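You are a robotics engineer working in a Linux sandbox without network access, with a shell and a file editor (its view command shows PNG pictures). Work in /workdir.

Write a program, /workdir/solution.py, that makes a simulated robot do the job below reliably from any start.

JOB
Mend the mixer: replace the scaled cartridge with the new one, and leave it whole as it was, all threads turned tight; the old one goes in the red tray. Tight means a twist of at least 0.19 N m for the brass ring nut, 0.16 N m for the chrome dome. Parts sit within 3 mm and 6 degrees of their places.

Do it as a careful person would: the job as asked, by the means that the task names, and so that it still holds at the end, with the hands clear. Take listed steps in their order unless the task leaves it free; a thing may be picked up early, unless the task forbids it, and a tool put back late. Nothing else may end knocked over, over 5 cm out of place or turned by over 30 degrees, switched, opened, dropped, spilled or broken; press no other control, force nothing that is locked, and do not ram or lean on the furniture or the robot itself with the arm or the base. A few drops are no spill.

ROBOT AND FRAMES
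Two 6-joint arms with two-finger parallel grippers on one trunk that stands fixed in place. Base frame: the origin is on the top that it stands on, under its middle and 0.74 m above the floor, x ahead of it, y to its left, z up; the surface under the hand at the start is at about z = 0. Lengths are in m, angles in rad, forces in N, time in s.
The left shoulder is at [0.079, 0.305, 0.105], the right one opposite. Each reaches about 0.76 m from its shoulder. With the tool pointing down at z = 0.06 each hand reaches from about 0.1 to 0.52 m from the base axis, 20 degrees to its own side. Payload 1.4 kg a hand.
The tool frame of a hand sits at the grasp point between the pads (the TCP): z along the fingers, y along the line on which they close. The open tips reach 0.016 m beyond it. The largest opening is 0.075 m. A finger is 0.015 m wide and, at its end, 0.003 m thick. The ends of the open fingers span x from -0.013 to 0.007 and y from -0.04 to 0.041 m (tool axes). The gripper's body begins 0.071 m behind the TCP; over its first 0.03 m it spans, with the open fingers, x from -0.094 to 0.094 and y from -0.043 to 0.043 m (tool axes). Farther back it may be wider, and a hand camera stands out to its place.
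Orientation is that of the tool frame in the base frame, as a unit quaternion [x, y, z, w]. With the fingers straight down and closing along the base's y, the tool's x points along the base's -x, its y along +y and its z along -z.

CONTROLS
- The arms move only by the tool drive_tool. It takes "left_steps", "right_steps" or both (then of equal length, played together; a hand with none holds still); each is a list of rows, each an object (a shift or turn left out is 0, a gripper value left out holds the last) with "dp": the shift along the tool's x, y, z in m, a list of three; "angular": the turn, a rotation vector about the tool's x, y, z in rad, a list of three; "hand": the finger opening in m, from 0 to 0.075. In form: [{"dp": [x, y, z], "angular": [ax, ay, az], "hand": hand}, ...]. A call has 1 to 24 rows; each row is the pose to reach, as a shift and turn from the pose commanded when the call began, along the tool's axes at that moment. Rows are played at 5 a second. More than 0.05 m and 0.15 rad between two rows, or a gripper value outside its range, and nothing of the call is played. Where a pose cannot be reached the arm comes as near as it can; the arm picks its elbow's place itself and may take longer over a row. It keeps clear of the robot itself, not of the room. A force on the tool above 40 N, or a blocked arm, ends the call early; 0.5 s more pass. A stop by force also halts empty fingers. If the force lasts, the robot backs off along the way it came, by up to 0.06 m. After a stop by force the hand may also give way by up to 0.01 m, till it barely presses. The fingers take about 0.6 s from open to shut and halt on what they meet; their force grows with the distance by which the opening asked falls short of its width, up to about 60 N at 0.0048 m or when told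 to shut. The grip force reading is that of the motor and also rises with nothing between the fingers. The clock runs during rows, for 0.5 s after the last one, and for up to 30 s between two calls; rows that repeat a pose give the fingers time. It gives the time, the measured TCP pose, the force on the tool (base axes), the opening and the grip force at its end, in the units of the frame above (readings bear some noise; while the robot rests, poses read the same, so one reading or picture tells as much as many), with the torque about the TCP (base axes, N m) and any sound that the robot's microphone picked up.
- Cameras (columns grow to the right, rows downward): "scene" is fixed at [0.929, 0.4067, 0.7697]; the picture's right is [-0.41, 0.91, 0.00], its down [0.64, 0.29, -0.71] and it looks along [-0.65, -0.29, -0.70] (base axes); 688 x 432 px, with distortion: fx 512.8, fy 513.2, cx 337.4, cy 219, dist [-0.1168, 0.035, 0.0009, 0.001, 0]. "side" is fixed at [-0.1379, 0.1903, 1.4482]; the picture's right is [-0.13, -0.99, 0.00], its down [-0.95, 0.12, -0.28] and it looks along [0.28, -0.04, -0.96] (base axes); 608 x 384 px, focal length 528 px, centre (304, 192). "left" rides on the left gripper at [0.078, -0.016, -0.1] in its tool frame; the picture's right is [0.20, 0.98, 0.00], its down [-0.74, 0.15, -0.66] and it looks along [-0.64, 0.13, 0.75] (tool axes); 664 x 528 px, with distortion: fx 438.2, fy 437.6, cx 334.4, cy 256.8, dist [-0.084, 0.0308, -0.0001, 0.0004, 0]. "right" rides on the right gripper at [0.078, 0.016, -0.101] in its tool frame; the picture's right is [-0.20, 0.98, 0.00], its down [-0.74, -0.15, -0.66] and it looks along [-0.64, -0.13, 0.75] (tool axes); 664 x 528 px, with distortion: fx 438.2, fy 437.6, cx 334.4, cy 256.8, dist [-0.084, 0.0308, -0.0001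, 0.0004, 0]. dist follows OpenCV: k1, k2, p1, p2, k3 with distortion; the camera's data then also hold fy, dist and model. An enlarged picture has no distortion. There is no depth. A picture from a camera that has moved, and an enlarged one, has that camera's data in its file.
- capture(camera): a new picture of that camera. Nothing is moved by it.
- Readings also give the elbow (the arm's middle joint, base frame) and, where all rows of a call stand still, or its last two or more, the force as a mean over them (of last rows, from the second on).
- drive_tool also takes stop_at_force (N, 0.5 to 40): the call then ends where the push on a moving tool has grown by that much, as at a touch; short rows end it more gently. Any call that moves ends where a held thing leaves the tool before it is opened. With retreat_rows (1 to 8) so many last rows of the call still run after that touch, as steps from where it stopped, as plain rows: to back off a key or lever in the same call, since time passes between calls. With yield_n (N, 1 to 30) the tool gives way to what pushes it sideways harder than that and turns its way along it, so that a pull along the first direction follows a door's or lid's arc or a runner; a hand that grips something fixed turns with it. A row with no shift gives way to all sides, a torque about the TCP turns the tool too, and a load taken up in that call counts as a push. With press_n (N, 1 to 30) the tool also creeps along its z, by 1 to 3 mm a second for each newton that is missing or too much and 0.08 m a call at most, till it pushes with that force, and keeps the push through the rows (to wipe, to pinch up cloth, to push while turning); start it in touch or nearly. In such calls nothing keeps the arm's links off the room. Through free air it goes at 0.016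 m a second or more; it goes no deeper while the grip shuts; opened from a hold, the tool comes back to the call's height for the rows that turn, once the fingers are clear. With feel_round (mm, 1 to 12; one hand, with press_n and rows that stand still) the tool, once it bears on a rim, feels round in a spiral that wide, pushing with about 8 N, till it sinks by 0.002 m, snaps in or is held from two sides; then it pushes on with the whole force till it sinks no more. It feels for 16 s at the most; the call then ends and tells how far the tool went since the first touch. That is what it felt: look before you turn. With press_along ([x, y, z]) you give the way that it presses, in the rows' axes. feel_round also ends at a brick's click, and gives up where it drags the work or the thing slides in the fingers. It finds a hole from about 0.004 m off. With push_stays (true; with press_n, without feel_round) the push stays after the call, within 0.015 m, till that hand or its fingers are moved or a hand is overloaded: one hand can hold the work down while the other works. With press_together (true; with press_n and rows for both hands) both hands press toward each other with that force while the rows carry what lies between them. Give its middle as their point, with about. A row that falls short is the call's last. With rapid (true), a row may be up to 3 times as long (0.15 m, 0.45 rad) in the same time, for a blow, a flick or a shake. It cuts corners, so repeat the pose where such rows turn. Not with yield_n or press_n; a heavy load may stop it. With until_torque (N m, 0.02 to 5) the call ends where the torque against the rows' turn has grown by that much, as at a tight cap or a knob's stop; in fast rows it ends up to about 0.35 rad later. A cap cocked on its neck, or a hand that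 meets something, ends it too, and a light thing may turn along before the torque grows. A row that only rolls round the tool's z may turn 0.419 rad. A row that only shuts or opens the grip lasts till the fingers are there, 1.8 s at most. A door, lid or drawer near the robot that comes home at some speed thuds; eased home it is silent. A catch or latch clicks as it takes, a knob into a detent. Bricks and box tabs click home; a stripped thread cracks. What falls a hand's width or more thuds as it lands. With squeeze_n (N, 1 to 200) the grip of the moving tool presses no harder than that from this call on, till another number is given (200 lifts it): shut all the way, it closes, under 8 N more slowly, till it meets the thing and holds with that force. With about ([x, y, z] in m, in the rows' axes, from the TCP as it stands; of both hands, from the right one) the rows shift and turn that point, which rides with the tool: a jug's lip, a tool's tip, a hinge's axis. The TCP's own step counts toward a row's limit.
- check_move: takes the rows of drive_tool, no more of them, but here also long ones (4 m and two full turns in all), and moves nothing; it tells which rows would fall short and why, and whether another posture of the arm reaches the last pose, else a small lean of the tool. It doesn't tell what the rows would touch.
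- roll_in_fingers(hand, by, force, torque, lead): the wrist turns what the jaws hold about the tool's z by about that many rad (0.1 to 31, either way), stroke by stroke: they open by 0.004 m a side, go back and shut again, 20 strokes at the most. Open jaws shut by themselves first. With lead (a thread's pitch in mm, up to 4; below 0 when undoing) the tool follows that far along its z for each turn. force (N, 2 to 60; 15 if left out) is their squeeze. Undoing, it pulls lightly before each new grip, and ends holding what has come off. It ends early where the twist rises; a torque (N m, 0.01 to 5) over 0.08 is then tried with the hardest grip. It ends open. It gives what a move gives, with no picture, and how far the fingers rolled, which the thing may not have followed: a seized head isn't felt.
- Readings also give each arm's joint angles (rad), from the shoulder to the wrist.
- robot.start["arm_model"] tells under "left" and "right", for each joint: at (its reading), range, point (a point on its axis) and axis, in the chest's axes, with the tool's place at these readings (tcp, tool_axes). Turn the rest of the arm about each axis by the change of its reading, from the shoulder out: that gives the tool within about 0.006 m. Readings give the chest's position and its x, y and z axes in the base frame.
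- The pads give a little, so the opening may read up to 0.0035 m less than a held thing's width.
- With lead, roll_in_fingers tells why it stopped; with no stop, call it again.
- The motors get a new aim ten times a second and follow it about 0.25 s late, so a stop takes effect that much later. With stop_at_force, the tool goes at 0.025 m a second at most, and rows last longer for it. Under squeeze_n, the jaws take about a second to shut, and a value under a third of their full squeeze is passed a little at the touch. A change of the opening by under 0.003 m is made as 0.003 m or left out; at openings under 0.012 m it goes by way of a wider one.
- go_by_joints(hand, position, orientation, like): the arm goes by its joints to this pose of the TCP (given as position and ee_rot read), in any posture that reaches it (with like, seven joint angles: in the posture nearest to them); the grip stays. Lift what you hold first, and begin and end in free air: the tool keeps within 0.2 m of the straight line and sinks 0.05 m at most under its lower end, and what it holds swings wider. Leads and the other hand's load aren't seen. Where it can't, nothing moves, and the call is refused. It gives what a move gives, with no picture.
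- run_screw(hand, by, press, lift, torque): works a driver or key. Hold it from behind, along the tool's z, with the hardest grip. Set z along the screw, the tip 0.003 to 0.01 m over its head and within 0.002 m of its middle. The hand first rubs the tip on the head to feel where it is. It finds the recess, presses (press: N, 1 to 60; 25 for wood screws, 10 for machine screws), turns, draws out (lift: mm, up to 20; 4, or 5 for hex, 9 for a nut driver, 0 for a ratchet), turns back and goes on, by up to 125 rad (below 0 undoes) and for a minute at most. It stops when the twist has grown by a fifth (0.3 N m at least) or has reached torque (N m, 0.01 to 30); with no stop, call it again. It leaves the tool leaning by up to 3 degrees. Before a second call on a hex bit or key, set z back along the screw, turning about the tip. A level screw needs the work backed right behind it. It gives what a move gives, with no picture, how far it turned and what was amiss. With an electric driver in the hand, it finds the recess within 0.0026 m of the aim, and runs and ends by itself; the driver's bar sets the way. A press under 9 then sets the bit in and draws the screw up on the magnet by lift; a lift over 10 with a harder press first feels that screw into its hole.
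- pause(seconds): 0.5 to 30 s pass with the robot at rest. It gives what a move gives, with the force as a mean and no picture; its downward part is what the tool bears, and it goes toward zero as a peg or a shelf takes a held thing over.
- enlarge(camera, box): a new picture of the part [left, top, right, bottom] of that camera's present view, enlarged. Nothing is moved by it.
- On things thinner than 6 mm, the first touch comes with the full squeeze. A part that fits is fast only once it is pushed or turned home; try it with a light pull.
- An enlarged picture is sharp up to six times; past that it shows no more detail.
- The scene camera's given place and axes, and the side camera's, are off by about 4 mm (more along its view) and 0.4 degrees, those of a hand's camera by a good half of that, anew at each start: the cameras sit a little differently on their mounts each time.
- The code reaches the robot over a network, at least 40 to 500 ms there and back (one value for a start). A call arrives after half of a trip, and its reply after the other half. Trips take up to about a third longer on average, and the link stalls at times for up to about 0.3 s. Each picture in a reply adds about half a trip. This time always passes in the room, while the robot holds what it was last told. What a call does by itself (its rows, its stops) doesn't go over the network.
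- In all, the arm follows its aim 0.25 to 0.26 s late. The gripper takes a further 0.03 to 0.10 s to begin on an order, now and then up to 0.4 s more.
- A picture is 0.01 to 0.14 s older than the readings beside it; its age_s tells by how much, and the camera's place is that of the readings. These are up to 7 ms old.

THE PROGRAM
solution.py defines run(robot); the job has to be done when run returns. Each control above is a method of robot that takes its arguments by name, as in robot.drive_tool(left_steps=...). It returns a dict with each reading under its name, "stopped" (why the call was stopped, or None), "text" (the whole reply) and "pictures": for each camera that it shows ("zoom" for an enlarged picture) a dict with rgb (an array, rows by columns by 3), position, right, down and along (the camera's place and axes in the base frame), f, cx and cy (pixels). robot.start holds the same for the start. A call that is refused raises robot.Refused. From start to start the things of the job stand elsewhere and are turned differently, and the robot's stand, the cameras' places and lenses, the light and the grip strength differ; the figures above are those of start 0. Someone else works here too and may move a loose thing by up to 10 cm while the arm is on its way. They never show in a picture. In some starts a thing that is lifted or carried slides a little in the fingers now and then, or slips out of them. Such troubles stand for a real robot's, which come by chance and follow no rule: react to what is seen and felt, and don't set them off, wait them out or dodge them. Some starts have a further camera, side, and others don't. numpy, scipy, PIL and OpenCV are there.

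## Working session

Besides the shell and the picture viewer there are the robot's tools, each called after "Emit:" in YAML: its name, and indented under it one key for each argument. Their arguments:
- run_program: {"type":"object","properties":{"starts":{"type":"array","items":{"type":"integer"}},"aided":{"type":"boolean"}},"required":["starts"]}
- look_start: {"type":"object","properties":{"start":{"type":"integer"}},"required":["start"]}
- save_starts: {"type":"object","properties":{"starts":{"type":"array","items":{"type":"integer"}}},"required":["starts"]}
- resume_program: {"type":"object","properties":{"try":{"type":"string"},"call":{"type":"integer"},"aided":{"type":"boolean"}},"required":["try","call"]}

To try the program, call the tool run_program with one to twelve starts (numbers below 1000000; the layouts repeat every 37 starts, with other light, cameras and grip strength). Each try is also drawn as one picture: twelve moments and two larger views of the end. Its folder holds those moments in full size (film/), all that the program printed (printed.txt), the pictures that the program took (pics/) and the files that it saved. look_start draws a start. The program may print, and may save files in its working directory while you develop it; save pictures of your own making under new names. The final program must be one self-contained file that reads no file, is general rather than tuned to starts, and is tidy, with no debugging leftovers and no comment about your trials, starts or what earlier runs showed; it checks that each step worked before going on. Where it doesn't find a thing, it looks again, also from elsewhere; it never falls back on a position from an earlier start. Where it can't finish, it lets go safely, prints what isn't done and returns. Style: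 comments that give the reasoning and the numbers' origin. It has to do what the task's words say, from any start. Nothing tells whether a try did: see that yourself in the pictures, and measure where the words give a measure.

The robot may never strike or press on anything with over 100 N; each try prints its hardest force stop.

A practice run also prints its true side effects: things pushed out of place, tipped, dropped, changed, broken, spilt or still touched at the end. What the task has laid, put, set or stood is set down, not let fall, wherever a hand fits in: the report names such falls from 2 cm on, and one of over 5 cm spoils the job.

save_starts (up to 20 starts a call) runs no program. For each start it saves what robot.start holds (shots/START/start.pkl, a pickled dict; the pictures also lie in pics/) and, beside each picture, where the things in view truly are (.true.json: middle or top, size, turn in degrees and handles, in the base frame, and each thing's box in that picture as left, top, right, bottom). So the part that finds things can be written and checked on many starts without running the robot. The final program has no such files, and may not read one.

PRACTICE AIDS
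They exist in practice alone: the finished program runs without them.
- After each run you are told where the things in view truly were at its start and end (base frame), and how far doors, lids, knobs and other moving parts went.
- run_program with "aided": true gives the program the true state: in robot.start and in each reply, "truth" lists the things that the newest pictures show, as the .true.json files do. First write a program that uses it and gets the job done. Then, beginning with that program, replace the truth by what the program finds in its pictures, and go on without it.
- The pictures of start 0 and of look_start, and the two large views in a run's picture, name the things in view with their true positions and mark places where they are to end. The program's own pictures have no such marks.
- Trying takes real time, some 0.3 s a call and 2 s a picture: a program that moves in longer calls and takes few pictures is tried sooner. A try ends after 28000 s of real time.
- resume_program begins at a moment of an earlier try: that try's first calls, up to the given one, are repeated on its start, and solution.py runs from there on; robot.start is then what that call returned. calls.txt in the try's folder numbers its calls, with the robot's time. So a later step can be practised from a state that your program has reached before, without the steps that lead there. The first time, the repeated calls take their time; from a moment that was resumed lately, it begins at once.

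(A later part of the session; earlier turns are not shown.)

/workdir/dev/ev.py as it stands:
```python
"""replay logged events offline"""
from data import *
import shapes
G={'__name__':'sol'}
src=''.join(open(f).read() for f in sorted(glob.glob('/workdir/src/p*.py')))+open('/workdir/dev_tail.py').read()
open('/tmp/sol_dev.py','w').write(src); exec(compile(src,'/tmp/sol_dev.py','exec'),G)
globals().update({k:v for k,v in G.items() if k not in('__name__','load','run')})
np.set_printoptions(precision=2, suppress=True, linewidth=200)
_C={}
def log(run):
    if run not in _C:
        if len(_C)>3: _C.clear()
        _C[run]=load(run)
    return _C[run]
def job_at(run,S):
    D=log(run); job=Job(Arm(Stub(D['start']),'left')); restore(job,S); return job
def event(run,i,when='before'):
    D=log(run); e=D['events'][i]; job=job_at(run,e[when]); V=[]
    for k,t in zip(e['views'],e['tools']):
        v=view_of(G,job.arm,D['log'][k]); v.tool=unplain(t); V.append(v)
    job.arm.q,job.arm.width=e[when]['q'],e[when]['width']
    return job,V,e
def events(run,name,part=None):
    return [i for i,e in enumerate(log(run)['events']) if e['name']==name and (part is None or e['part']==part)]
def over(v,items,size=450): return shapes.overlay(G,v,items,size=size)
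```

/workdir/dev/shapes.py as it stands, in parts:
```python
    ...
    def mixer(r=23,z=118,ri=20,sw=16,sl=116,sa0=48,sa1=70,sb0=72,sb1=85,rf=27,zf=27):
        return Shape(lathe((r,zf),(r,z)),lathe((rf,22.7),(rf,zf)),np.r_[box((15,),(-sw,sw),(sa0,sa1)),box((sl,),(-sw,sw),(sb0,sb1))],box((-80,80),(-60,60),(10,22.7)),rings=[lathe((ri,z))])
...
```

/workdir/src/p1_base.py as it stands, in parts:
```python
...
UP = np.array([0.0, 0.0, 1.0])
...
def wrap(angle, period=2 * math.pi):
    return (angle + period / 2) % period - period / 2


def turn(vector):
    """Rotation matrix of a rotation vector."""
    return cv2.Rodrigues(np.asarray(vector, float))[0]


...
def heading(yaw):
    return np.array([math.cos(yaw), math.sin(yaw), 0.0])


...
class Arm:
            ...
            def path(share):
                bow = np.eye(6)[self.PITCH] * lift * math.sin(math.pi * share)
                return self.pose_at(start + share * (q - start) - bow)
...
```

Emit:
run_program:
  starts: [109,112,113,114,117,120,122,124,125,5,18,147]
  aided: true

```text
start 109: the program ran to its end; ended at 751 s after 469 calls; force stops 0; side effects: none; picture: runs/040_start109/film.png
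truly, at the start (base frame, m): new cartridge middle [0.244, 0.366, 0.047], turned -32.0 degrees; chrome dome middle [0.335, 0.195, 0.126], turned -180.0 degrees; tap lever middle [0.299, 0.195, 0.152], turned -180.0 degrees; scrap top [0.36, 0.345, 0.014], turned -90.0 degrees; red tray middle [0.36, 0.345, 0.023], turned -90.0 degrees; basin mixer middle [0.317, 0.195, 0.064], turned -180.0 degrees; basin mixer leaflet middle [0.584, -0.218, 0.133], turned -96.0 degrees; tap board middle [0.32, 0.12, 0.005], turned -90.0 degrees; yellow t-shirt middle [0.49, 0.532, 0.022], its own corners (two of the hem, then the upper outer ends) [[0.513, 0.481, 0.003], [0.484, 0.536, 0.002], [0.552, 0.564, 0.001], [0.375, 0.488, 0.002]], the middle of its top edge [0.455, 0.577, 0.002], 22% lying open
truly, at the end (base frame, m): new cartridge middle [0.336, 0.194, 0.113], turned 180.0 degrees; chrome dome middle [0.335, 0.195, 0.126], turned 14.0 degrees; tap lever middle [0.299, 0.194, 0.152], turned -179.0 degrees; scaled cartridge middle [0.363, 0.34, 0.051], turned 179.0 degrees; scrap top [0.36, 0.345, 0.014], turned -90.0 degrees; basin mixer middle [0.317, 0.195, 0.064], turned 180.0 degrees; tap board middle [0.32, 0.12, 0.005], turned -90.0 degrees; basin mixer leaflet middle [0.584, -0.218, 0.133], turned -96.0 degrees; red tray middle [0.36, 0.345, 0.023], turned -90.0 degrees; yellow t-shirt middle [0.49, 0.532, 0.022], its own corners (two of the hem, then the upper outer ends) [[0.513, 0.481, 0.003], [0.484, 0.536, 0.002], [0.552, 0.564, 0.001], [0.375, 0.488, 0.002]], the middle of its top edge [0.455, 0.577, 0.002], 22% lying open
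The mixer is mended.
calls 469 views 47 real 1276 cpu 35

start 112: the program ran to its end; ended at 1190 s after 621 calls; force stops 0; side effects: none; picture: runs/040_start112/film.png
truly, at the start (base frame, m): new cartridge middle [0.212, 0.409, 0.047], turned 83.0 degrees; chrome dome middle [0.382, 0.247, 0.126], turned 161.0 degrees; tap lever middle [0.348, 0.259, 0.152], turned 161.0 degrees; scrap top [0.36, 0.445, 0.014], turned -90.0 degrees; red tray middle [0.36, 0.445, 0.023], turned -90.0 degrees; basin mixer middle [0.365, 0.253, 0.064], turned 161.0 degrees; tap board middle [0.32, 0.22, 0.005], turned -90.0 degrees; basin mixer leaflet middle [0.595, -0.063, 0.133], turned -93.0 degrees; yellow t-shirt middle [0.49, 0.632, 0.022], its own corners (two of the hem, then the upper outer ends) [[0.513, 0.581, 0.003], [0.484, 0.636, 0.002], [0.552, 0.664, 0.001], [0.375, 0.588, 0.002]], the middle of its top edge [0.455, 0.677, 0.002], 22% lying open; iron middle [0.741, -0.52, 0.196], turned -90.0 degrees
truly, at the end (base frame, m): new cartridge middle [0.383, 0.246, 0.113], turned 161.0 degrees; chrome dome middle [0.383, 0.247, 0.126], turned 170.0 degrees; tap lever middle [0.348, 0.258, 0.152], turned 162.0 degrees; scaled cartridge middle [0.36, 0.444, 0.051], turned -151.0 degrees; scrap top [0.36, 0.445, 0.014], turned -90.0 degrees; basin mixer middle [0.366, 0.253, 0.064], turned 161.0 degrees; tap board middle [0.32, 0.22, 0.005], turned -90.0 degrees; red tray middle [0.36, 0.445, 0.023], turned -90.0 degrees; basin mixer leaflet middle [0.595, -0.063, 0.133], turned -93.0 degrees; iron middle [0.741, -0.52, 0.196], turned -90.0 degrees; yellow t-shirt middle [0.49, 0.632, 0.022], its own corners (two of the hem,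 then the upper outer ends) [[0.513, 0.581, 0.003], [0.484, 0.636, 0.002], [0.552, 0.664, 0.001], [0.375, 0.588, 0.002]], the middle of its top edge [0.455, 0.677, 0.002], 22% lying open
truly, parts that move: iron heat dial turns from 0 (shut) to 270 (open) degrees: 0 at the start, 0 to 0 on the way, 0 at the end
The mixer is mended.
calls 621 views 94 real 1824 cpu 91

start 113: the program ran to its end; ended at 812 s after 458 calls; force stops 0; side effects: none; picture: runs/040_start113/film.png
truly, at the start (base frame, m): new cartridge middle [0.194, 0.442, 0.047], turned 3.0 degrees; chrome dome middle [0.382, 0.247, 0.126], turned 161.0 degrees; tap lever middle [0.348, 0.259, 0.152], turned 161.0 degrees; scrap top [0.36, 0.445, 0.014], turned -90.0 degrees; red tray middle [0.36, 0.445, 0.023], turned -90.0 degrees; basin mixer middle [0.365, 0.253, 0.064], turned 161.0 degrees; tap board middle [0.32, 0.22, 0.005], turned -90.0 degrees; basin mixer leaflet middle [0.594, -0.117, 0.133], turned -91.0 degrees; yellow t-shirt middle [0.49, 0.632, 0.022], its own corners (two of the hem, then the upper outer ends) [[0.513, 0.581, 0.003], [0.484, 0.636, 0.002], [0.552, 0.664, 0.001], [0.375, 0.588, 0.002]], the middle of its top edge [0.455, 0.677, 0.002], 22% lying open; iron middle [0.741, -0.52, 0.196], turned -90.0 degrees
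truly, at the end (base frame, m): new cartridge middle [0.383, 0.246, 0.113], turned 162.0 degrees; chrome dome middle [0.382, 0.247, 0.126], turned -9.0 degrees; tap lever middle [0.348, 0.258, 0.152], turned 161.0 degrees; scaled cartridge middle [0.362, 0.444, 0.051], turned -149.0 degrees; scrap top [0.36, 0.445, 0.014], turned -90.0 degrees; basin mixer middle [0.365, 0.253, 0.064], turned 161.0 degrees; tap board middle [0.32, 0.22, 0.005], turned -90.0 degrees; basin mixer leaflet middle [0.594, -0.117, 0.133], turned -91.0 degrees; red tray middle [0.36, 0.445, 0.023], turned -90.0 degrees; iron middle [0.741, -0.52, 0.196], turned -90.0 degrees; yellow t-shirt middle [0.49, 0.632, 0.022], its own corners (two of the hem, then the upper outer ends) [[0.513, 0.581, 0.003], [0.484, 0.636, 0.002], [0.552, 0.664, 0.001], [0.375, 0.588, 0.002]], the middle of its top edge [0.455, 0.677, 0.002], 22% lying open
truly, parts that move: iron heat dial turns from 0 (shut) to 270 (open) degrees: 0 at the start, 0 to 0 on the way, 0 at the end
The mixer is mended.
calls 458 views 44 real 1372 cpu 31

start 114: the program ran to its end; ended at 815 s after 514 calls; force stops 0; side effects: none; picture: runs/040_start114/film.png
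truly, at the start (base frame, m): new cartridge middle [0.137, 0.23, 0.017], turned 85.0 degrees; chrome dome middle [0.335, 0.195, 0.126], turned -180.0 degrees; tap lever middle [0.299, 0.195, 0.152], turned -180.0 degrees; scrap top [0.36, 0.345, 0.014], turned -90.0 degrees; red tray middle [0.36, 0.345, 0.023], turned -90.0 degrees; basin mixer middle [0.317, 0.195, 0.064], turned -180.0 degrees; tap board middle [0.32, 0.12, 0.005], turned -90.0 degrees; basin mixer leaflet middle [0.593, -0.146, 0.133], turned -95.0 degrees; yellow t-shirt middle [0.49, 0.532, 0.022], its own corners (two of the hem, then the upper outer ends) [[0.513, 0.481, 0.003], [0.484, 0.536, 0.002], [0.552, 0.564, 0.001], [0.375, 0.488, 0.002]], the middle of its top edge [0.455, 0.577, 0.002], 22% lying open
truly, at the end (base frame, m): new cartridge middle [0.335, 0.194, 0.113], turned 180.0 degrees; chrome dome middle [0.335, 0.195, 0.126], turned 16.0 degrees; tap lever middle [0.298, 0.194, 0.152], turned -179.0 degrees; scaled cartridge middle [0.359, 0.344, 0.051], turned -165.0 degrees; scrap top [0.36, 0.345, 0.014], turned -90.0 degrees; basin mixer middle [0.317, 0.195, 0.064], turned 180.0 degrees; tap board middle [0.32, 0.12, 0.005], turned -90.0 degrees; basin mixer leaflet middle [0.593, -0.146, 0.133], turned -95.0 degrees; red tray middle [0.36, 0.345, 0.023], turned -90.0 degrees; yellow t-shirt middle [0.49, 0.532, 0.022], its own corners (two of the hem, then the upper outer ends) [[0.513, 0.481, 0.003], [0.484, 0.536, 0.002], [0.552, 0.564, 0.001], [0.375, 0.488, 0.002]], the middle of its top edge [0.455, 0.577, 0.002], 22% lying open
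The mixer is mended.
calls 514 views 46 real 1331 cpu 37

start 117: the program ran to its end; ended at 911 s after 518 calls; force stops 0; side effects: none; picture: runs/040_start117/film.png
truly, at the start (base frame, m): new cartridge middle [0.133, 0.405, 0.017], turned -86.0 degrees; chrome dome middle [0.382, 0.247, 0.126], turned 161.0 degrees; tap lever middle [0.348, 0.259, 0.152], turned 161.0 degrees; scrap top [0.36, 0.445, 0.014], turned -90.0 degrees; red tray middle [0.36, 0.445, 0.023], turned -90.0 degrees; basin mixer middle [0.365, 0.253, 0.064], turned 161.0 degrees; tap board middle [0.32, 0.22, 0.005], turned -90.0 degrees; basin mixer leaflet middle [0.587, -0.12, 0.133], turned -92.0 degrees; yellow t-shirt middle [0.49, 0.632, 0.022], its own corners (two of the hem, then the upper outer ends) [[0.513, 0.581, 0.003], [0.484, 0.636, 0.002], [0.552, 0.664, 0.001], [0.375, 0.588, 0.002]], the middle of its top edge [0.455, 0.677, 0.002], 22% lying open
truly, at the end (base frame, m): new cartridge middle [0.385, 0.246, 0.113], turned 162.0 degrees; chrome dome middle [0.384, 0.247, 0.126], turned -178.0 degrees; tap lever middle [0.35, 0.257, 0.152], turned 164.0 degrees; scaled cartridge middle [0.362, 0.445, 0.051], turned -149.0 degrees; scrap top [0.361, 0.445, 0.014], turned -90.0 degrees; basin mixer middle [0.367, 0.253, 0.064], turned 161.0 degrees; tap board middle [0.321, 0.22, 0.005], turned -90.0 degrees; basin mixer leaflet middle [0.587, -0.12, 0.133], turned -92.0 degrees; red tray middle [0.361, 0.445, 0.023], turned -90.0 degrees; yellow t-shirt middle [0.49, 0.632, 0.022], its own corners (two of the hem, then the upper outer ends) [[0.513, 0.581, 0.003], [0.484, 0.636, 0.002], [0.552, 0.664, 0.001], [0.375, 0.588,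 0.002]], the middle of its top edge [0.455, 0.677, 0.002], 22% lying open
The mixer is mended.
calls 518 views 45 real 1481 cpu 34

start 120: the program ran to its end; ended at 1104 s after 527 calls; force stops 0; side effects: none; picture: runs/040_start120/film.png
truly, at the start (base frame, m): new cartridge middle [0.14, 0.453, 0.018], turned -87.0 degrees; chrome dome middle [0.382, 0.247, 0.126], turned 161.0 degrees; tap lever middle [0.348, 0.259, 0.152], turned 161.0 degrees; scrap top [0.36, 0.445, 0.014], turned -90.0 degrees; red tray middle [0.36, 0.445, 0.023], turned -90.0 degrees; basin mixer middle [0.365, 0.253, 0.064], turned 161.0 degrees; tap board middle [0.32, 0.22, 0.005], turned -90.0 degrees; basin mixer leaflet middle [0.594, -0.136, 0.133], turned -95.0 degrees; yellow t-shirt middle [0.49, 0.632, 0.022], its own corners (two of the hem, then the upper outer ends) [[0.513, 0.581, 0.003], [0.484, 0.636, 0.002], [0.552, 0.664, 0.001], [0.375, 0.588, 0.002]], the middle of its top edge [0.455, 0.677, 0.002], 22% lying open; iron middle [0.741, -0.52, 0.196], turned -90.0 degrees
truly, at the end (base frame, m): new cartridge middle [0.383, 0.246, 0.113], turned 162.0 degrees; chrome dome middle [0.383, 0.247, 0.126], turned 177.0 degrees; tap lever middle [0.349, 0.258, 0.152], turned 162.0 degrees; scaled cartridge middle [0.363, 0.444, 0.051], turned -151.0 degrees; scrap top [0.36, 0.445, 0.014], turned -90.0 degrees; basin mixer middle [0.366, 0.252, 0.064], turned 161.0 degrees; tap board middle [0.321, 0.22, 0.005], turned -90.0 degrees; basin mixer leaflet middle [0.594, -0.136, 0.133], turned -95.0 degrees; red tray middle [0.36, 0.445, 0.023], turned -90.0 degrees; iron middle [0.741, -0.52, 0.196], turned -90.0 degrees;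 yellow t-shirt middle [0.49, 0.632, 0.022], its own corners (two of the hem, then the upper outer ends) [[0.513, 0.581, 0.003], [0.484, 0.636, 0.002], [0.552, 0.664, 0.001], [0.375, 0.588, 0.002]], the middle of its top edge [0.455, 0.677, 0.002], 22% lying open
Trying again: a move ended early: stopped in row 5 (left hand): the held thing left the tool; the commanded pose is now the measured one.
The mixer is mended.
calls 527 views 51 real 1733 cpu 62

start 122: the program ran to its end; ended at 891 s after 462 calls; force stops 0; side effects: none; picture: runs/040_start122/film.png
truly, at the start (base frame, m): new cartridge middle [0.238, 0.362, 0.047], turned 154.0 degrees; chrome dome middle [0.335, 0.195, 0.126], turned -180.0 degrees; tap lever middle [0.299, 0.195, 0.152], turned -180.0 degrees; scrap top [0.36, 0.345, 0.014], turned -90.0 degrees; red tray middle [0.36, 0.345, 0.023], turned -90.0 degrees; basin mixer middle [0.317, 0.195, 0.064], turned -180.0 degrees; basin mixer leaflet middle [0.571, -0.219, 0.133], turned -88.0 degrees; tap board middle [0.32, 0.12, 0.005], turned -90.0 degrees; yellow t-shirt middle [0.49, 0.532, 0.022], its own corners (two of the hem, then the upper outer ends) [[0.513, 0.481, 0.003], [0.484, 0.536, 0.002], [0.552, 0.564, 0.001], [0.375, 0.488, 0.002]], the middle of its top edge [0.455, 0.577, 0.002], 22% lying open
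truly, at the end (base frame, m): new cartridge middle [0.335, 0.194, 0.113], turned -180.0 degrees; chrome dome middle [0.335, 0.195, 0.126], turned 17.0 degrees; tap lever middle [0.299, 0.194, 0.152], turned -178.0 degrees; scaled cartridge middle [0.359, 0.343, 0.051], turned -165.0 degrees; scrap top [0.36, 0.345, 0.014], turned -90.0 degrees; basin mixer middle [0.317, 0.195, 0.064], turned 180.0 degrees; basin mixer leaflet middle [0.571, -0.219, 0.133], turned -88.0 degrees; tap board middle [0.32, 0.12, 0.005], turned -90.0 degrees; red tray middle [0.36, 0.345, 0.023], turned -90.0 degrees; yellow t-shirt middle [0.49, 0.532, 0.022], its own corners (two of the hem, then the upper outer ends) [[0.513, 0.481, 0.003], [0.484, 0.536, 0.002], [0.552, 0.564, 0.001], [0.375, 0.488, 0.002]], the middle of its top edge [0.455, 0.577, 0.002], 22% lying open
The mixer is mended.
calls 462 views 46 real 1470 cpu 35

start 124: the program ran to its end; ended at 803 s after 448 calls; force stops 0; side effects: none; picture: runs/040_start124/film.png
truly, at the start (base frame, m): new cartridge middle [0.237, 0.396, 0.047], turned 41.0 degrees; chrome dome middle [0.335, 0.195, 0.126], turned -180.0 degrees; tap lever middle [0.299, 0.195, 0.152], turned -180.0 degrees; scrap top [0.36, 0.345, 0.014], turned -90.0 degrees; red tray middle [0.36, 0.345, 0.023], turned -90.0 degrees; basin mixer middle [0.317, 0.195, 0.064], turned -180.0 degrees; basin mixer leaflet middle [0.593, -0.21, 0.133], turned -94.0 degrees; tap board middle [0.32, 0.12, 0.005], turned -90.0 degrees; yellow t-shirt middle [0.49, 0.532, 0.022], its own corners (two of the hem, then the upper outer ends) [[0.513, 0.481, 0.003], [0.484, 0.536, 0.002], [0.552, 0.564, 0.001], [0.375, 0.488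, 0.002]], the middle of its top edge [0.455, 0.577, 0.002], 22% lying open
truly, at the end (base frame, m): new cartridge middle [0.336, 0.194, 0.113], turned 180.0 degrees; chrome dome middle [0.335, 0.195, 0.126], turned 165.0 degrees; tap lever middle [0.299, 0.195, 0.152], turned -179.0 degrees; scaled cartridge middle [0.357, 0.342, 0.051], turned -166.0 degrees; scrap top [0.36, 0.345, 0.014], turned -90.0 degrees; basin mixer middle [0.317, 0.195, 0.064], turned 180.0 degrees; tap board middle [0.32, 0.12, 0.005], turned -90.0 degrees; basin mixer leaflet middle [0.593, -0.21, 0.133], turned -94.0 degrees; red tray middle [0.36, 0.345, 0.023], turned -90.0 degrees; yellow t-shirt middle [0.49, 0.532, 0.022], its own corners (two of the hem, then the upper outer ends) [[0.513, 0.481, 0.003], [0.484, 0.536, 0.002], [0.552, 0.564, 0.001], [0.375, 0.488, 0.002]], the middle of its top edge [0.455, 0.577, 0.002], 22% lying open
The mixer is mended.
calls 448 views 42 real 1346 cpu 34

start 125: the program ran to its end; ended at 890 s after 530 calls; force stops 0; side effects: none; picture: runs/040_start125/film.png
truly, at the start (base frame, m): new cartridge middle [0.211, 0.398, 0.047], turned 95.0 degrees; chrome dome middle [0.335, 0.195, 0.126], turned -180.0 degrees; tap lever middle [0.299, 0.195, 0.152], turned -180.0 degrees; scrap top [0.36, 0.345, 0.014], turned -90.0 degrees; red tray middle [0.36, 0.345, 0.023], turned -90.0 degrees; basin mixer middle [0.317, 0.195, 0.064], turned -180.0 degrees; basin mixer leaflet middle [0.586, -0.187, 0.133], turned -95.0 degrees; tap board middle [0.32, 0.12, 0.005], turned -90.0 degrees; yellow t-shirt middle [0.49, 0.532, 0.022], its own corners (two of the hem, then the upper outer ends) [[0.513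, 0.481, 0.003], [0.484, 0.536, 0.002], [0.552, 0.564, 0.001], [0.375, 0.488, 0.002]], the middle of its top edge [0.455, 0.577, 0.002], 22% lying open
truly, at the end (base frame, m): new cartridge middle [0.336, 0.193, 0.112], turned -179.0 degrees; chrome dome middle [0.335, 0.194, 0.126], turned 4.0 degrees; tap lever middle [0.299, 0.193, 0.152], turned -178.0 degrees; scaled cartridge middle [0.36, 0.342, 0.051], turned -165.0 degrees; scrap top [0.36, 0.345, 0.014], turned -90.0 degrees; basin mixer middle [0.317, 0.194, 0.064], turned 180.0 degrees; tap board middle [0.32, 0.12, 0.005], turned -90.0 degrees; basin mixer leaflet middle [0.586, -0.187, 0.133], turned -95.0 degrees; red tray middle [0.36, 0.345, 0.023], turned -90.0 degrees; yellow t-shirt middle [0.49, 0.532, 0.022], its own corners (two of the hem, then the upper outer ends) [[0.513, 0.481, 0.003], [0.484, 0.536, 0.002], [0.552, 0.564, 0.001], [0.375, 0.488, 0.002]], the middle of its top edge [0.455, 0.577, 0.002], 22% lying open
Trying again: a move ended early: stopped in row 4 (left hand): the held thing left the tool; the commanded pose is now the measured one.
The mixer is mended.
calls 530 views 52 real 1461 cpu 58

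start 5: the program ran to its end; ended at 930 s after 499 calls; force stops 0; side effects: none; picture: runs/040_start5/film.png
truly, at the start (base frame, m): new cartridge middle [0.2, 0.356, 0.047], turned 134.0 degrees; chrome dome middle [0.335, 0.195, 0.126], turned -180.0 degrees; tap lever middle [0.299, 0.195, 0.152], turned -180.0 degrees; scrap top [0.36, 0.345, 0.014], turned -90.0 degrees; red tray middle [0.36, 0.345, 0.023], turned -90.0 degrees; basin mixer middle [0.317, 0.195, 0.064], turned -180.0 degrees; basin mixer leaflet middle [0.593, -0.186, 0.133], turned -91.0 degrees; tap board middle [0.32, 0.12, 0.005], turned -90.0 degrees; yellow t-shirt middle [0.49, 0.532, 0.022], its own corners (two of the hem, then the upper outer ends) [[0.513, 0.481, 0.003], [0.484, 0.536, 0.002], [0.552, 0.564, 0.001], [0.375, 0.488, 0.002]], the middle of its top edge [0.455, 0.577, 0.002], 22% lying open
truly, at the end (base frame, m): new cartridge middle [0.335, 0.195, 0.113], turned -180.0 degrees; brass ring nut middle [0.335, 0.195, 0.121], turned -91.0 degrees; chrome dome middle [0.335, 0.195, 0.126], turned 15.0 degrees; tap lever middle [0.299, 0.195, 0.152], turned -179.0 degrees; scaled cartridge middle [0.36, 0.345, 0.051], turned -165.0 degrees; scrap top [0.36, 0.345, 0.014], turned -90.0 degrees; basin mixer middle [0.317, 0.195, 0.064], turned 180.0 degrees; tap board middle [0.32, 0.12, 0.005], turned -90.0 degrees; basin mixer leaflet middle [0.593, -0.186, 0.133], turned -91.0 degrees; red tray middle [0.36, 0.345, 0.023], turned -90.0 degrees; yellow t-shirt middle [0.49, 0.532, 0.022], its own corners (two of the hem, then the upper outer ends) [[0.513, 0.481, 0.003], [0.484, 0.536, 0.002], [0.552, 0.564, 0.001], [0.375, 0.488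, 0.002]], the middle of its top edge [0.455, 0.577, 0.002], 22% lying open
Trying again: a move ended early: stopped in row 5 (left hand): the held thing left the tool; the commanded pose is now the measured one.
The mixer is mended.
calls 499 views 61 real 1450 cpu 53

start 18: the program ran to its end; ended at 1121 s after 626 calls; force stops 0; side effects: none; picture: runs/040_start18/film.png
truly, at the start (base frame, m): new cartridge middle [0.133, 0.26, 0.017], turned -95.0 degrees; chrome dome middle [0.335, 0.195, 0.126], turned -180.0 degrees; tap lever middle [0.299, 0.195, 0.152], turned -180.0 degrees; scrap top [0.36, 0.345, 0.014], turned -90.0 degrees; red tray middle [0.36, 0.345, 0.023], turned -90.0 degrees; basin mixer middle [0.317, 0.195, 0.064], turned -180.0 degrees; tap board middle [0.32, 0.12, 0.005], turned -90.0 degrees; basin mixer leaflet middle [0.608, -0.173, 0.133], turned -90.0 degrees; yellow t-shirt middle [0.49, 0.532, 0.022], its own corners (two of the hem, then the upper outer ends) [[0.513, 0.481, 0.003], [0.484, 0.536, 0.002], [0.552, 0.564, 0.001], [0.375, 0.488, 0.002]], the middle of its top edge [0.455, 0.577, 0.002], 22% lying open
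truly, at the end (base frame, m): new cartridge middle [0.335, 0.194, 0.113], turned -180.0 degrees; brass ring nut middle [0.335, 0.195, 0.121], turned 171.0 degrees; chrome dome middle [0.335, 0.195, 0.126], turned 24.0 degrees; tap lever middle [0.299, 0.194, 0.152], turned -178.0 degrees; scaled cartridge middle [0.359, 0.344, 0.051], turned -165.0 degrees; scrap top [0.36, 0.345, 0.014], turned -90.0 degrees; basin mixer middle [0.317, 0.195, 0.064], turned -180.0 degrees; tap board middle [0.32, 0.12, 0.005], turned -90.0 degrees; basin mixer leaflet middle [0.608, -0.173, 0.133], turned -90.0 degrees; red tray middle [0.36, 0.345, 0.023], turned -90.0 degrees; yellow t-shirt middle [0.49, 0.532, 0.022], its own corners (two of the hem, then the upper outer ends) [[0.513, 0.481, 0.003], [0.484, 0.536, 0.002], [0.552, 0.564, 0.001], [0.375, 0.488, 0.002]], the middle of its top edge [0.455, 0.577, 0.002], 22% lying open
The mixer is mended.
calls 626 views 77 real 1712 cpu 77

start 147: the program ran to its end; ended at 993 s after 527 calls; force stops 0; side effects: none; picture: runs/040_start147/film.png
truly, at the start (base frame, m): new cartridge middle [0.136, 0.451, 0.018], turned -90.0 degrees; chrome dome middle [0.382, 0.247, 0.126], turned 161.0 degrees; tap lever middle [0.348, 0.259, 0.152], turned 161.0 degrees; scrap top [0.36, 0.445, 0.014], turned -90.0 degrees; red tray middle [0.36, 0.445, 0.023], turned -90.0 degrees; basin mixer middle [0.365, 0.253, 0.064], turned 161.0 degrees; tap board middle [0.32, 0.22, 0.005], turned -90.0 degrees; basin mixer leaflet middle [0.61, -0.114, 0.133], turned -89.0 degrees; yellow t-shirt middle [0.49, 0.632, 0.022], its own corners (two of the hem, then the upper outer ends) [[0.513, 0.581, 0.003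], [0.484, 0.636, 0.002], [0.552, 0.664, 0.001], [0.375, 0.588, 0.002]], the middle of its top edge [0.455, 0.677, 0.002], 22% lying open; iron middle [0.741, -0.52, 0.196], turned -90.0 degrees
truly, at the end (base frame, m): new cartridge middle [0.383, 0.246, 0.113], turned 162.0 degrees; chrome dome middle [0.383, 0.247, 0.126], turned 153.0 degrees; tap lever middle [0.348, 0.259, 0.152], turned 161.0 degrees; scaled cartridge middle [0.36, 0.443, 0.051], turned -150.0 degrees; scrap top [0.361, 0.445, 0.014], turned -90.0 degrees; basin mixer middle [0.366, 0.253, 0.064], turned 161.0 degrees; tap board middle [0.32, 0.22, 0.005], turned -90.0 degrees; red tray middle [0.361, 0.445, 0.023], turned -90.0 degrees; basin mixer leaflet middle [0.61, -0.114, 0.133], turned -89.0 degrees; iron middle [0.741, -0.52, 0.196], turned -90.0 degrees; yellow t-shirt middle [0.49, 0.632, 0.022], its own corners (two of the hem, then the upper outer ends) [[0.513, 0.581, 0.003], [0.484, 0.636, 0.002], [0.552, 0.664, 0.001], [0.375, 0.588, 0.002]], the middle of its top edge [0.455, 0.677, 0.002], 22% lying open
truly, parts that move: iron heat dial turns from 0 (shut) to 270 (open) degrees: 0 at the start, 0 to 0 on the way, 0 at the end
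The mixer is mended.
calls 527 views 46 real 1555 cpu 34
```

```bash
cd /workdir/runs && for s in 112 18; do echo == $s; grep -v "measure_held\|closed\|twist\|free\|is_clear\|flank\|measure_mixer" 040_start$s/notes.txt | cut -c1-200 | head -90; done
```

```text
== 112
[  0] drops {}
[ 36]   e0 places new v15 2 [] d=[-165.   180.9   21.1] ; d=[-13.1 -27.3  43.8] | true new d=[-170.   161.9   10. ] yaw=-78 tilt=0
[ 43]   e1 recognise new v18 0.55 [] mine d=[-170.8  163.1    9.5] yaw=-163 tilt=0 | true new d=[-170.   161.9   10. ] yaw=-78 tilt=0
[ 43] == remove lever t=None cpu=17
[ 55]    ! heard: pop
[ 63]   press from mine d=[-122.4 -131.9   14.1] yaw=18 tilt=0 | true lever d=[-121.  -132.8   13. ] yaw=18 tilt=1 -> short 2.1 lag 1.8 F=2.5 w=44.1 true lever d=[-121.  -132.8    9. ] yaw=18 tilt=0
[ 66] == remove chrome dome t=131.0 cpu=18
[102]   press from mine d=[ -34.7 -133.    18.5] yaw=-28 tilt=0 | true dome d=[ -31.  -130.1   14. ] yaw=163 tilt=1 -> short 4.7 lag 4.8 F=17.0 w=45.2 true dome d=[ -30.  -130.1   10. ] yaw=163 tilt=0
[105] == remove ring nut t=209.6 cpu=20
[157]   press from mine d=[-156.2 -217.8   15.7] yaw=122 tilt=0 | true nut d=[-153.  -218.1   12. ] yaw=135 tilt=1 -> short 4.1 lag 4.1 F=11.7 w=35.0 true nut d=[-153.  -218.1   10. ] yaw=134 tilt=0
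[160] == remove scaled cartridge t=337.0 cpu=21
[175]   e13 tray_stayed  v26 True [] 
[180]   press from mine d=[-20.6 199.2  21.7] yaw=47 tilt=0 | true old d=[-23.  197.9  20. ] yaw=48 tilt=0 -> short 3.1 lag 3.1 F=10.0 w=8.4 true old d=[-22.  195.9  14. ] yaw=48 tilt=0
[184]   e14 measure old v27 True [0.59] mine d=[-18.8 198.7  14.7] yaw=47 tilt=0 | true old d=[-22.  196.9  14. ] yaw=48 tilt=0
[184] == fit new cartridge t=None cpu=23
[189]   e15 measure new v28 True [0.3] mine d=[-166.7  166.2    2. ] yaw=-164 tilt=1 | true new d=[-170.   161.9   10. ] yaw=-77 tilt=0
[193]   e16 measure new v29 True [0.32] mine d=[-165.6  163.9    1.9] yaw=-166 tilt=0 | true new d=[-170.   161.9   10. ] yaw=-77 tilt=0
[193]   key True mine d=[-165.6  163.9    1.9] yaw=-168 tilt=0 true new d=[-170.   161.9   10. ] yaw=-77 tilt=0
[196]   pick new pad [-0.  -0.  68.7] z [ 3.4 -0.  -9.4] access 1.00
[201]   e17 measure new v30 True [0.4] mine d=[-159.5  166.8    0.1] yaw=-168 tilt=0 | true new d=[-170.   161.9   10. ] yaw=-77 tilt=0
[207]   press from  -> short 2.0 lag 1.9 F=1.2 w=35.0 
[222]   e18 places new v34 6 [] d=[-167.7  169.6   21.1] ; d=[-43.5 188.   35.1] ; d=[-84.2  -6.7  36.6] | true new d=[-170.   161.9   10. ] yaw=-77 tilt=0
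[228]   e19 recognise new v37 0.58 [] mine d=[-168.8  166.7    9.4] yaw=-163 tilt=0 | true new d=[-170.   161.9   10. ] yaw=-77 tilt=0
[232]   e20 measure new v38 False [0.28] mine d=[-168.9  166.5    0. ] yaw=-163 tilt=0 | true new d=[-170.   161.9   10. ] yaw=-77 tilt=0
[232]   key False mine d=[-168.9  166.5    0. ] yaw=-163 tilt=0 true new d=[-170.   161.9   10. ] yaw=-77 tilt=0
[249]   e21 places new v45 14 [] d=[-161.1  166.8   21.1] ; d=[-44.7 191.6  35.1] ; d=[-81.5  -1.7  38.3] | true new d=[-170.   161.9   10. ] yaw=-77 tilt=0
[256]   e22 recognise new v48 0.52 [] mine d=[-167.4  165.2    9.1] yaw=-163 tilt=0 | true new d=[-170.   161.9   10. ] yaw=-77 tilt=0
[260]   e23 measure new v49 False [0.29] mine d=[-167.6  165.3    0. ] yaw=-163 tilt=0 | true new d=[-170.   161.9   10. ] yaw=-77 tilt=0
[260]   key False mine d=[-167.6  165.3    0. ] yaw=-163 tilt=0 true new d=[-170.   161.9   10. ] yaw=-77 tilt=0
[270]   e24 places new v53 3 [] d=[-167.2  170.3   21.1] ; d=[-43.1 187.3  35.1] ; d=[-84.8  -2.   37.2] | true new d=[-170.   161.9   10. ] yaw=-77 tilt=0
[277]   e25 recognise new v56 0.52 [] mine d=[-168.4  166.4    7.9] yaw=-159 tilt=0 | true new d=[-170.   161.9   10. ] yaw=-77 tilt=0
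[281]   e26 measure new v57 False [0.29] mine d=[-168.6  166.4    0. ] yaw=-159 tilt=0 | true new d=[-170.   161.9   10. ] yaw=-77 tilt=0
[281]   key False mine d=[-168.6  166.4    0. ] yaw=-159 tilt=0 true new d=[-170.   161.9   10. ] yaw=-77 tilt=0
[298]   e27 places new v64 8 [] d=[-166.1  185.6   21.1] ; d=[-40.7 -25.2  43. ] ; d=[-43.3 186.5  35.1] | true new d=[-170.   161.9   10. ] yaw=-77 tilt=0
[305]   e28 recognise new v67 0.39 [] mine d=[-179.5  164.4   13.7] yaw=-151 tilt=15 | true new d=[-170.   161.9   10. ] yaw=-77 tilt=0
[312]   e29 recognise new v70 0.01 [] mine d=[-90.1 -16.2  34.9] yaw=-150 tilt=88 | true new d=[-170.   161.9   10. ] yaw=-77 tilt=0
[319]   e30 recognise new v73 0.22 [] mine d=[-19.8 198.4  16.9] yaw=-165 tilt=0 | true new d=[-170.   161.9   10. ] yaw=-77 tilt=0
[325]   e31 recognise new v76 0.04 [] mine d=[-184.1 -219.2   76.2] yaw=43 tilt=149 | true new d=[-170.   161.9   10. ] yaw=-77 tilt=0
[331]   e32 recognise new v79 0.0 []  | true new d=[-170.   161.9   10. ] yaw=-77 tilt=0
[334]   pick new pad [-0.  -0.  68.7] z [ 3.4 -0.  -9.4] access 1.00
[338]   e33 measure new v80 True [0.41] mine d=[-180.2  165.7   13.5] yaw=-151 tilt=16 | true new d=[-170.   161.9   10. ] yaw=-77 tilt=0
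[344]   press from  -> short -0.9 lag -0.7 F=1.3 w=35.0 
[358]   press from mine d=[-149.4   97.9   17. ] yaw=-58 tilt=0 | true new d=[-150.    95.9   15. ] yaw=34 tilt=1 -> short 3.7 lag 3.7 F=12.2 w=8.4 true new d=[-151.    96.9   10. ] yaw=34 tilt=1
[366]   e36 measure new v82 True [0.49] mine d=[-151.7   99.3   12.7] yaw=-58 tilt=0 | true new d=[-152.    95.9   10. ] yaw=34 tilt=0
[370]   e37 measure new v83 True [0.51] mine d=[-152.5  100.    13.3] yaw=-58 tilt=0 | true new d=[-152.    95.9   10. ] yaw=34 tilt=0
[374]   e38 measure new v84 True [0.5] mine d=[-152.3  100.    12.4] yaw=-58 tilt=0 | true new d=[-152.    95.9   10. ] yaw=34 tilt=0
[374]   key True mine d=[-152.3  100.    12.4] yaw=30 tilt=0 true new d=[-152.    95.9   10. ] yaw=34 tilt=0
[378]   pick new pad [ 0.   0.  72.7] z [-3.4  0.  -9.4] access 0.64
[383]   e39 measure new v85 True [0.53] mine d=[-151.1  100.3   11.1] yaw=30 tilt=0 | true new d=[-152.    95.9   10. ] yaw=34 tilt=0
[389]   press from  -> short -0.8 lag -0.7 F=-0.2 w=35.0 
[410]   press from mine d=[ -0.2   0.4 123.1] yaw=-0 tilt=0 | true new d=[ -0.   -1.1 121. ] yaw=0 tilt=0 -> short 6.0 lag 6.0 F=11.5 w=8.4 true new d=[ -0.   -0.1 101. ] yaw=1 tilt=1
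[426]   press from mine d=[ -0.8   0.2 102.1] yaw=0 tilt=0 | true new d=[ -0.   -0.1 101. ] yaw=1 tilt=1 -> short 10.6 lag 10.6 F=22.3 w=8.4 true new d=[-0.  -1.1 76. ] yaw=1 tilt=1
[429] == fit ring nut t=836.5 cpu=86
[429]   pick nut pad [-0.  -0.  18.7] z [ 3.3  0.9 -9.4] access 1.00
[433]   e42 measure nut v87 True [0.52] mine d=[-156.4 -218.2   12. ] yaw=122 tilt=0 | true nut d=[-154.  -218.1   10. ] yaw=136 tilt=0
[440]   press from  -> short -0.1 lag 0.1 F=1.8 w=62.3 
[464]   press from mine d=[ -0.1   0.2 140.1] yaw=174 tilt=0 | true nut d=[ -0.   -1.1 137. ] yaw=-170 tilt=1 -> short 1.7 lag 1.7 F=5.5 w=35.0 true nut d=[ -0.   -0.1 117. ] yaw=-170 tilt=0
[497]    ! stopped in row 23 (left hand): the torque grew by the amount asked; the commanded pose is now the measured one
[514] == fit chrome dome t=1007.4 cpu=88
[514]   pick dome pad [ 0.   0.  13.7] z [-3.3 -0.9 -9.4] access 1.00
[519]   e45 measure dome v89 True [0.67] mine d=[ -33.3 -130.    13. ] yaw=-28 tilt=0 | true dome d=[ -31.  -131.1   10. ] yaw=163 tilt=0
[526]   press from  -> short -1.4 lag -1.4 F=0.3 w=71.8 
[546]   press from mine d=[  0.2   0.1 137.2] yaw=-6 tilt=0 | true dome d=[  1.   -2.1 132. ] yaw=-175 tilt=1 -> short 3.1 lag 3.1 F=6.4 w=45.2 true dome d=[ -0.   -0.1 120. ] yaw=-170 tilt=0
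[563]    ! stopped in row 24 (left hand): the torque grew by the amount asked; the commanded pose is now the measured one
[576] == fit lever t=1123.6 cpu=89
[576]   pick lever pad [ 0.   0.  14.7] z [-3.4  0.  -9.4] access 1.00
[581]   e48 measure lever v91 True [0.67] mine d=[-122.8 -130.    10.4] yaw=16 tilt=0 | true lever d=[-121.  -132.8   10. ] yaw=18 tilt=0
[588]   press from  -> short 2.0 lag 2.2 F=1.1 w=70.3 
[609]   press from mine d=[ -0.4   0.1 155.7] yaw=0 tilt=0 | true lever d=[ -0.8  -1.3 153. ] yaw=1 tilt=1 -> short 3.0 lag 3.0 F=4.6 w=44.1 true lever d=[  0.2  -0.3 137. ] yaw=1 tilt=1
[614]    ! heard: snap
[614]   press from mine d=[  0.2   0.9 139.3] yaw=0 tilt=0 | true lever d=[  0.2  -0.3 137. ] yaw=1 tilt=1 -> short 10.6 lag 8.7 F=15.8 w=44.1 true lever d=[ -0.8  -0.3 136. ] yaw=1 tilt=0
== 18
[  0] drops {}
[ 35]   e0 places new v15 2 [] d=[-194.1   67.1   21.1] ; d=[-19.8 -25.3  43.8] | true new d=[-202.   65.   -3.] yaw=85 tilt=90
[ 42]   e1 recognise new v18 0.48 [] mine d=[-167.9   63.2   25.8] yaw=-158 tilt=100 | true new d=[-202.   65.   -3.] yaw=85 tilt=90
[ 48]   e2 recognise new v21 0.01 [] mine d=[-58.1  -2.3  89. ] yaw=-6 tilt=150 | true new d=[-202.   65.   -3.] yaw=85 tilt=90
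[ 48] == remove lever t=None cpu=22
[ 57]    ! heard: pop
[ 66]   press from mine d=[-104.6 -132.    17.4] yaw=-30 tilt=0 | true lever d=[-104.5 -127.5   15. ] yaw=-29 tilt=1 -> short 2.5 lag 2.5 F=11.2 w=43.9 true lever d=[-103.8 -129.     9. ] yaw=-30 tilt
[ 69] == remove chrome dome t=133.0 cpu=23
[106]   press from mine d=[ -14.9 -132.2   17.6] yaw=165 tilt=0 | true dome d=[ -18. -133.   14.] yaw=-7 tilt=1 -> short 4.3 lag 4.3 F=10.8 w=45.4 true dome d=[ -17. -133.   10.] yaw=-7 tilt=1
[109] == remove ring nut t=215.4 cpu=27
[158]   press from mine d=[-74.4 157.9  16.8] yaw=16 tilt=0 | true nut d=[-77. 158.  13.] yaw=29 tilt=2 -> short 4.2 lag 4.2 F=11.9 w=35.3 true nut d=[-76. 157.  10.] yaw=29 tilt=0
[161] == remove scaled cartridge t=333.6 cpu=33
[177]   e14 tray_stayed  v29 True [] 
[183]   press from mine d=[ 24.6 151.3  24.4] yaw=15 tilt=0 | true old d=[ 24. 149.  24.] yaw=15 tilt=1 -> short 1.5 lag 1.4 F=10.2 w=8.3 true old d=[ 24. 149.  14.] yaw=15 tilt=1
[187]   e15 measure old v30 True [0.56] mine d=[ 24.8 150.2  14.1] yaw=15 tilt=0 | true old d=[ 24. 149.  14.] yaw=15 tilt=0
[187] == fit new cartridge t=None cpu=34
[188]    ! left hand would fall short: row 6 (row 6: the arm would meet the robot's body; short by 0.025 m and 0.0 rad; n
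[193]   pick new pad [ 0. -0. 16.] z [8.8 2.1 4.3] access 0.93
[198]   e16 measure new v31 True [0.58] mine d=[-166.7   60.    25.3] yaw=-148 tilt=97 | true new d=[-202.   65.   -3.] yaw=85 tilt=90
[204]   press from  -> short 0.7 lag 0.7 F=0.6 w=57.2 
[214]   press from mine d=[ -41.2 -199.6   36. ] yaw=-49 tilt=90 | true new d=[ -72. -215.    6.] yaw=98 tilt=84 -> short 10.0 lag 4.6 F=6.0 w=35.6 true new d=[ -72. -215.    6.] yaw=98 tilt=84
[217]   pick new pad [-0. -0. 50.] z [ 7.   0.2 -7.2] access 1.00
[223]   e19 measure new v33 True [0.41] mine d=[ -35.8 -195.5   28.4] yaw=-57 tilt=90 | true new d=[ -73. -218.    8.] yaw=123 tilt=90
[229]   press from  -> short 0.8 lag 0.8 F=0.1 w=36.7 
[243]   e20 places new v37 6 [] d=[ -68.  -210.5   31.1] ; d=[ -44.6 -127.3   31.1] ; d=[-68.7 -24.2  39.5] | true new d=[ -73. -216.    7.] yaw=124 tilt=90
[249]   e21 recognise new v40 0.62 [] mine d=[ -40.7 -196.3   28.1] yaw=124 tilt=90 | true new d=[ -73. -216.    7.] yaw=124 tilt=90
[249]   pick new pad [-0. -0. 16.] z [ 9.7 -2.3 -0. ] access 1.00
[253]   e22 measure new v41 True [0.58] mine d=[ -41.4 -196.9   28.8] yaw=124 tilt=90 | true new d=[ -73. -216.    7.] yaw=124 tilt=90
[259]   press from  -> short 0.8 lag 0.8 F=1.1 w=47.9 
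[272]   press from mine d=[ -68.3 -236.8   35.4] yaw=107 tilt=90 | true new d=[-104. -245.   11.] yaw=108 tilt=90 -> short 3.2 lag 3.2 F=10.5 w=35.3 true new d=[-105. -243.    5.] yaw=107 tilt=90
[275]   pick new pad [ 0. -0. 50.] z [ 6.8 -1.6 -7.2] access 1.00
[280]   e25 measure new v43 True [0.44] mine d=[ -60.6 -232.3   28.6] yaw=107 tilt=90 | true new d=[-104. -245.    7.] yaw=107 tilt=90
[286]   press from  -> short -1.2 lag -1.1 F=0.7 w=37.4 
[301]   e26 places new v47 5 [] d=[ -93.7 -240.3   31. ] ; d=[ -43.4 -129.6   31.1] ; d=[-79.6  30.4  34.9] | true new d=[-102. -243.    7.] yaw=109 tilt=90
[308]   e27 recognise new v50 0.45 [] mine d=[ -63.5 -230.2   25.8] yaw=73 tilt=80 | true new d=[-102. -243.    7.] yaw=109 tilt=90
[315]   e28 recognise new v53 0.0 []  | true new d=[-102. -243.    7.] yaw=109 tilt=90
[315]   pick new pad [-0.  0. 50.] z [ 5.4 -1.5 -8.3] access 1.00
[319]   e29 measure new v54 True [0.46] mine d=[ -71.5 -235.3   26.8] yaw=77 tilt=81 | true new d=[-102. -243.    7.] yaw=109 tilt=90
[325]   press from  -> short 0.5 lag 0.6 F=1.1 w=37.1 
[338]   press from mine d=[-104.2 -248.6   17.9] yaw=-150 tilt=0 | true new d=[-105. -245.   10.] yaw=-152 tilt=0 -> short 9.0 lag 4.2 F=3.5 w=23.0 true new d=[-104. -245.   10.] yaw=-153 tilt=0
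[347]   e32 measure new v56 True [0.38] mine d=[-100.  -247.    12.5] yaw=-150 tilt=0 | true new d=[-103. -245.   10.] yaw=-153 tilt=0
[351]   e33 measure new v57 True [0.34] mine d=[ -99.8 -246.3   13.1] yaw=-154 tilt=0 | true new d=[-103. -245.   10.] yaw=-153 tilt=0
[355]   e34 measure new v58 True [0.38] mine d=[-100.4 -247.    12.6] yaw=-152 tilt=0 | true new d=[-103. -245.   10.] yaw=-153 tilt=0
[359]   e35 measure new v59 True [0.46] mine d=[-101.  -248.3   12.5] yaw=-154 tilt=0 | true new d=[-103. -245.   10.] yaw=-153 tilt=0
[359]   key True mine d=[-101.  -248.3   12.5] yaw=-152 tilt=0 true new d=[-103. -245.   10.] yaw=-153 tilt=0
[359]   pick new pad [ 0.   0.  68.7] z [-3.4  0.  -9.4] access 1.00
[365]   e36 measure new v60 True [0.48] mine d=[-100.1 -248.    10.7] yaw=-152 tilt=0 | true new d=[-103. -245.   10.] yaw=-153 tilt=0
[371]   press from  -> short -0.9 lag -0.8 F=0.7 w=34.9 
[396]   press from mine d=[ -0.2  -0.5 122. ] yaw=0 tilt=0 | true new d=[  0.   0. 122.] yaw=1 tilt=0 -> short 3.5 lag 3.5 F=9.0 w=8.3 true new d=[ 0.  0. 99.] yaw=1 tilt=1
[413]   press from mine d=[ 0.1 -1.1 98.5] yaw=0 tilt=1 | true new d=[ 0.  0. 99.] yaw=1 tilt=1 -> short 9.0 lag 9.0 F=23.0 w=8.6 true new d=[ 0. -1. 76.] yaw=1 tilt=1
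[416] == fit ring nut t=755.8 cpu=63
[416]   pick nut pad [-0.  -0.  18.7] z [-3.3 -0.9 -9.4] access 1.00
[420]   MOVED nut [-18. -50.   0.] true nut d=[-94. 107.  10.] yaw=34 tilt=0 hand [275.6 346.6  86.1]
[420]   e39 measure nut v62 False [0.1] mine d=[-73.6 155.4  10. ] yaw=15 tilt=0 | true nut d=[-94. 107.  10.] yaw=34 tilt=0
[430]   e40 places nut v66 3 [] d=[-95.5 102.6  24.3] ; d=[ -5.8 -26.1  35. ] ; d=[ -0.7 136.6  28.2] | true nut d=[-94. 107.  10.] yaw=34 tilt=0
[436]   e41 recognise nut v69 0.65 [] mine d=[-95.7 109.   10.4] yaw=178 tilt=2 | true nut d=[-94. 107.  10.] yaw=34 tilt=0
[437]    ! left hand would fall short: row 6 (row 6: the arm would meet the robot's body; short by 0.019 m and 0.0 rad; n
[440]   pick nut pad [-0.  -0.  18.7] z [ 3.   1.7 -9.4] access 1.00
[444]   e42 measure nut v70 True [0.6] mine d=[-94.9 104.7  12.6] yaw=178 tilt=0 | true nut d=[-94. 107.  10.] yaw=34 tilt=0
[451]   press from  -> short -0.3 lag -0.3 F=0.7 w=61.9 
[471]   press from mine d=[  0.3  -0.4 141.2] yaw=129 tilt=0 | true nut d=[ -2.  -1. 140.] yaw=-16 tilt=1 -> short 11.7 lag 6.2 F=18.4 w=35.3 true nut d=[ -3.  -1. 131.] yaw=-17 tilt=2
[483]   press from mine d=[  1.7   0.3 140. ] yaw=128 tilt=0 | true nut d=[  0.   0. 139.] yaw=-18 tilt=1 -> short 0.2 lag 0.2 F=0.4 w=35.3 true nut d=[  0.   0. 117.] yaw=-18 tilt=1
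[516]    ! stopped in row 23 (left hand): the torque grew by the amount asked; the commanded pose is now the measured one
[525] == fit chrome dome t=958.3 cpu=74
[525]   pick dome pad [ 0.  -0.  13.7] z [ 3.  -1.7 -9.4] access 1.00
[530]   e45 measure dome v72 True [0.72] mine d=[ -17.1 -133.2   12.1] yaw=164 tilt=0 | true dome d=[ -17. -133.   10.] yaw=-7 tilt=0
[536]   press from  -> short 1.5 lag 1.5 F=0.6 w=72.0 
[554]   press from mine d=[  0.3   0.  136.6] yaw=-171 tilt=0 | true dome d=[  2.   1. 133.] yaw=18 tilt=0 -> short 2.5 lag 2.5 F=13.0 w=45.7 true dome d=[  0.   0. 120.] yaw=22 tilt=0
[570]    ! stopped in row 23 (left hand): the torque grew by the amount asked; the commanded pose is now the measured one
[581] == fit lever t=1059.3 cpu=75
[581]   pick lever pad [ 0.  -0.  14.7] z [-3.4 -0.  -9.4] access 1.00
[586]   e48 measure lever v74 True [0.75] mine d=[-105.4 -130.2   10.4] yaw=-31 tilt=0 | true lever d=[-103.8 -129.    10. ] yaw=-30 tilt=0
[593]   press from  -> short 2.0 lag 2.0 F=-0.2 w=70.6 
[614]   press from mine d=[  0.1  -0.5 154. ] yaw=-0 tilt=0 | true lever d=[ -1.    0.3 154. ] yaw=2 tilt=2 -> short 2.5 lag 2.5 F=2.1 w=43.9 true lever d=[ -0.    0.3 137. ] yaw=2 tilt=2
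[619]    ! heard: snap
[619]   press from mine d=[  1.8  -0.  137. ] yaw=-0 tilt=1 | true lever d=[ -0.    0.3 137. ] yaw=2 tilt=2 -> short 9.4 lag 7.6 F=16.2 w=43.9 true lever d=[ -0.    0.3 135. ] yaw=2 tilt=1
```

```bash
cd /workdir/dev && cat > d46.py <<'E'
from ev import *
import os
for r in sorted(os.path.basename(p) for p in glob.glob('/workdir/runs/040_*')):
    D=log(r); e=D['events'][0]; job=job_at(r,e['before'])
    m=job.mixer.pose; b=job.board.pose
    T={t['name']:t for l in D['log'][:16] for t in (l['truth'] or [])}
    tm=T['basin mixer']; ty=np.radians(tm['yaw']); ax=np.array(tm['centre'])-0.018*heading(ty)
    rot=turn((ty-m.yaw)*UP); tb=np.array(T['tap board']['centre'])
    print(r, 'board mine', (rot@(b.p-m.p))[:2]*1e3, 'true',(tb-ax)[:2]*1e3, 'yaw', round(np.degrees(wrap(b.yaw-m.yaw+ty+np.pi/2,np.pi)),1))
E
python d46.py
```

```text
040_start109 board mine [-15.4  -74.16] true [-15. -75.] yaw -0.0
040_start112 board mine [ -62.28 -162.26] true [-62.02 -27.14] yaw -0.1
040_start113 board mine [-62.25 -27.25] true [-62.02 -27.14] yaw -0.1
040_start114 board mine [-15.37 -74.  ] true [-15. -75.] yaw -0.1
040_start117 board mine [-62.07 -25.75] true [-62.02 -27.14] yaw -0.3
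040_start120 board mine [-62.25 -25.96] true [-62.02 -27.14] yaw -0.3
040_start122 board mine [-15.42 -73.81] true [-15. -75.] yaw -0.0
040_start124 board mine [-15.31 -74.32] true [-15. -75.] yaw -0.1
040_start125 board mine [-15.44 -73.97] true [-15. -75.] yaw -0.0
040_start147 board mine [-62.49 -25.95] true [-62.02 -27.14] yaw -0.2
040_start18 board mine [-15.36 -74.17] true [-15. -75.] yaw -0.0
040_start5 board mine [-15.34 -74.2 ] true [-15. -75.] yaw -0.0
```

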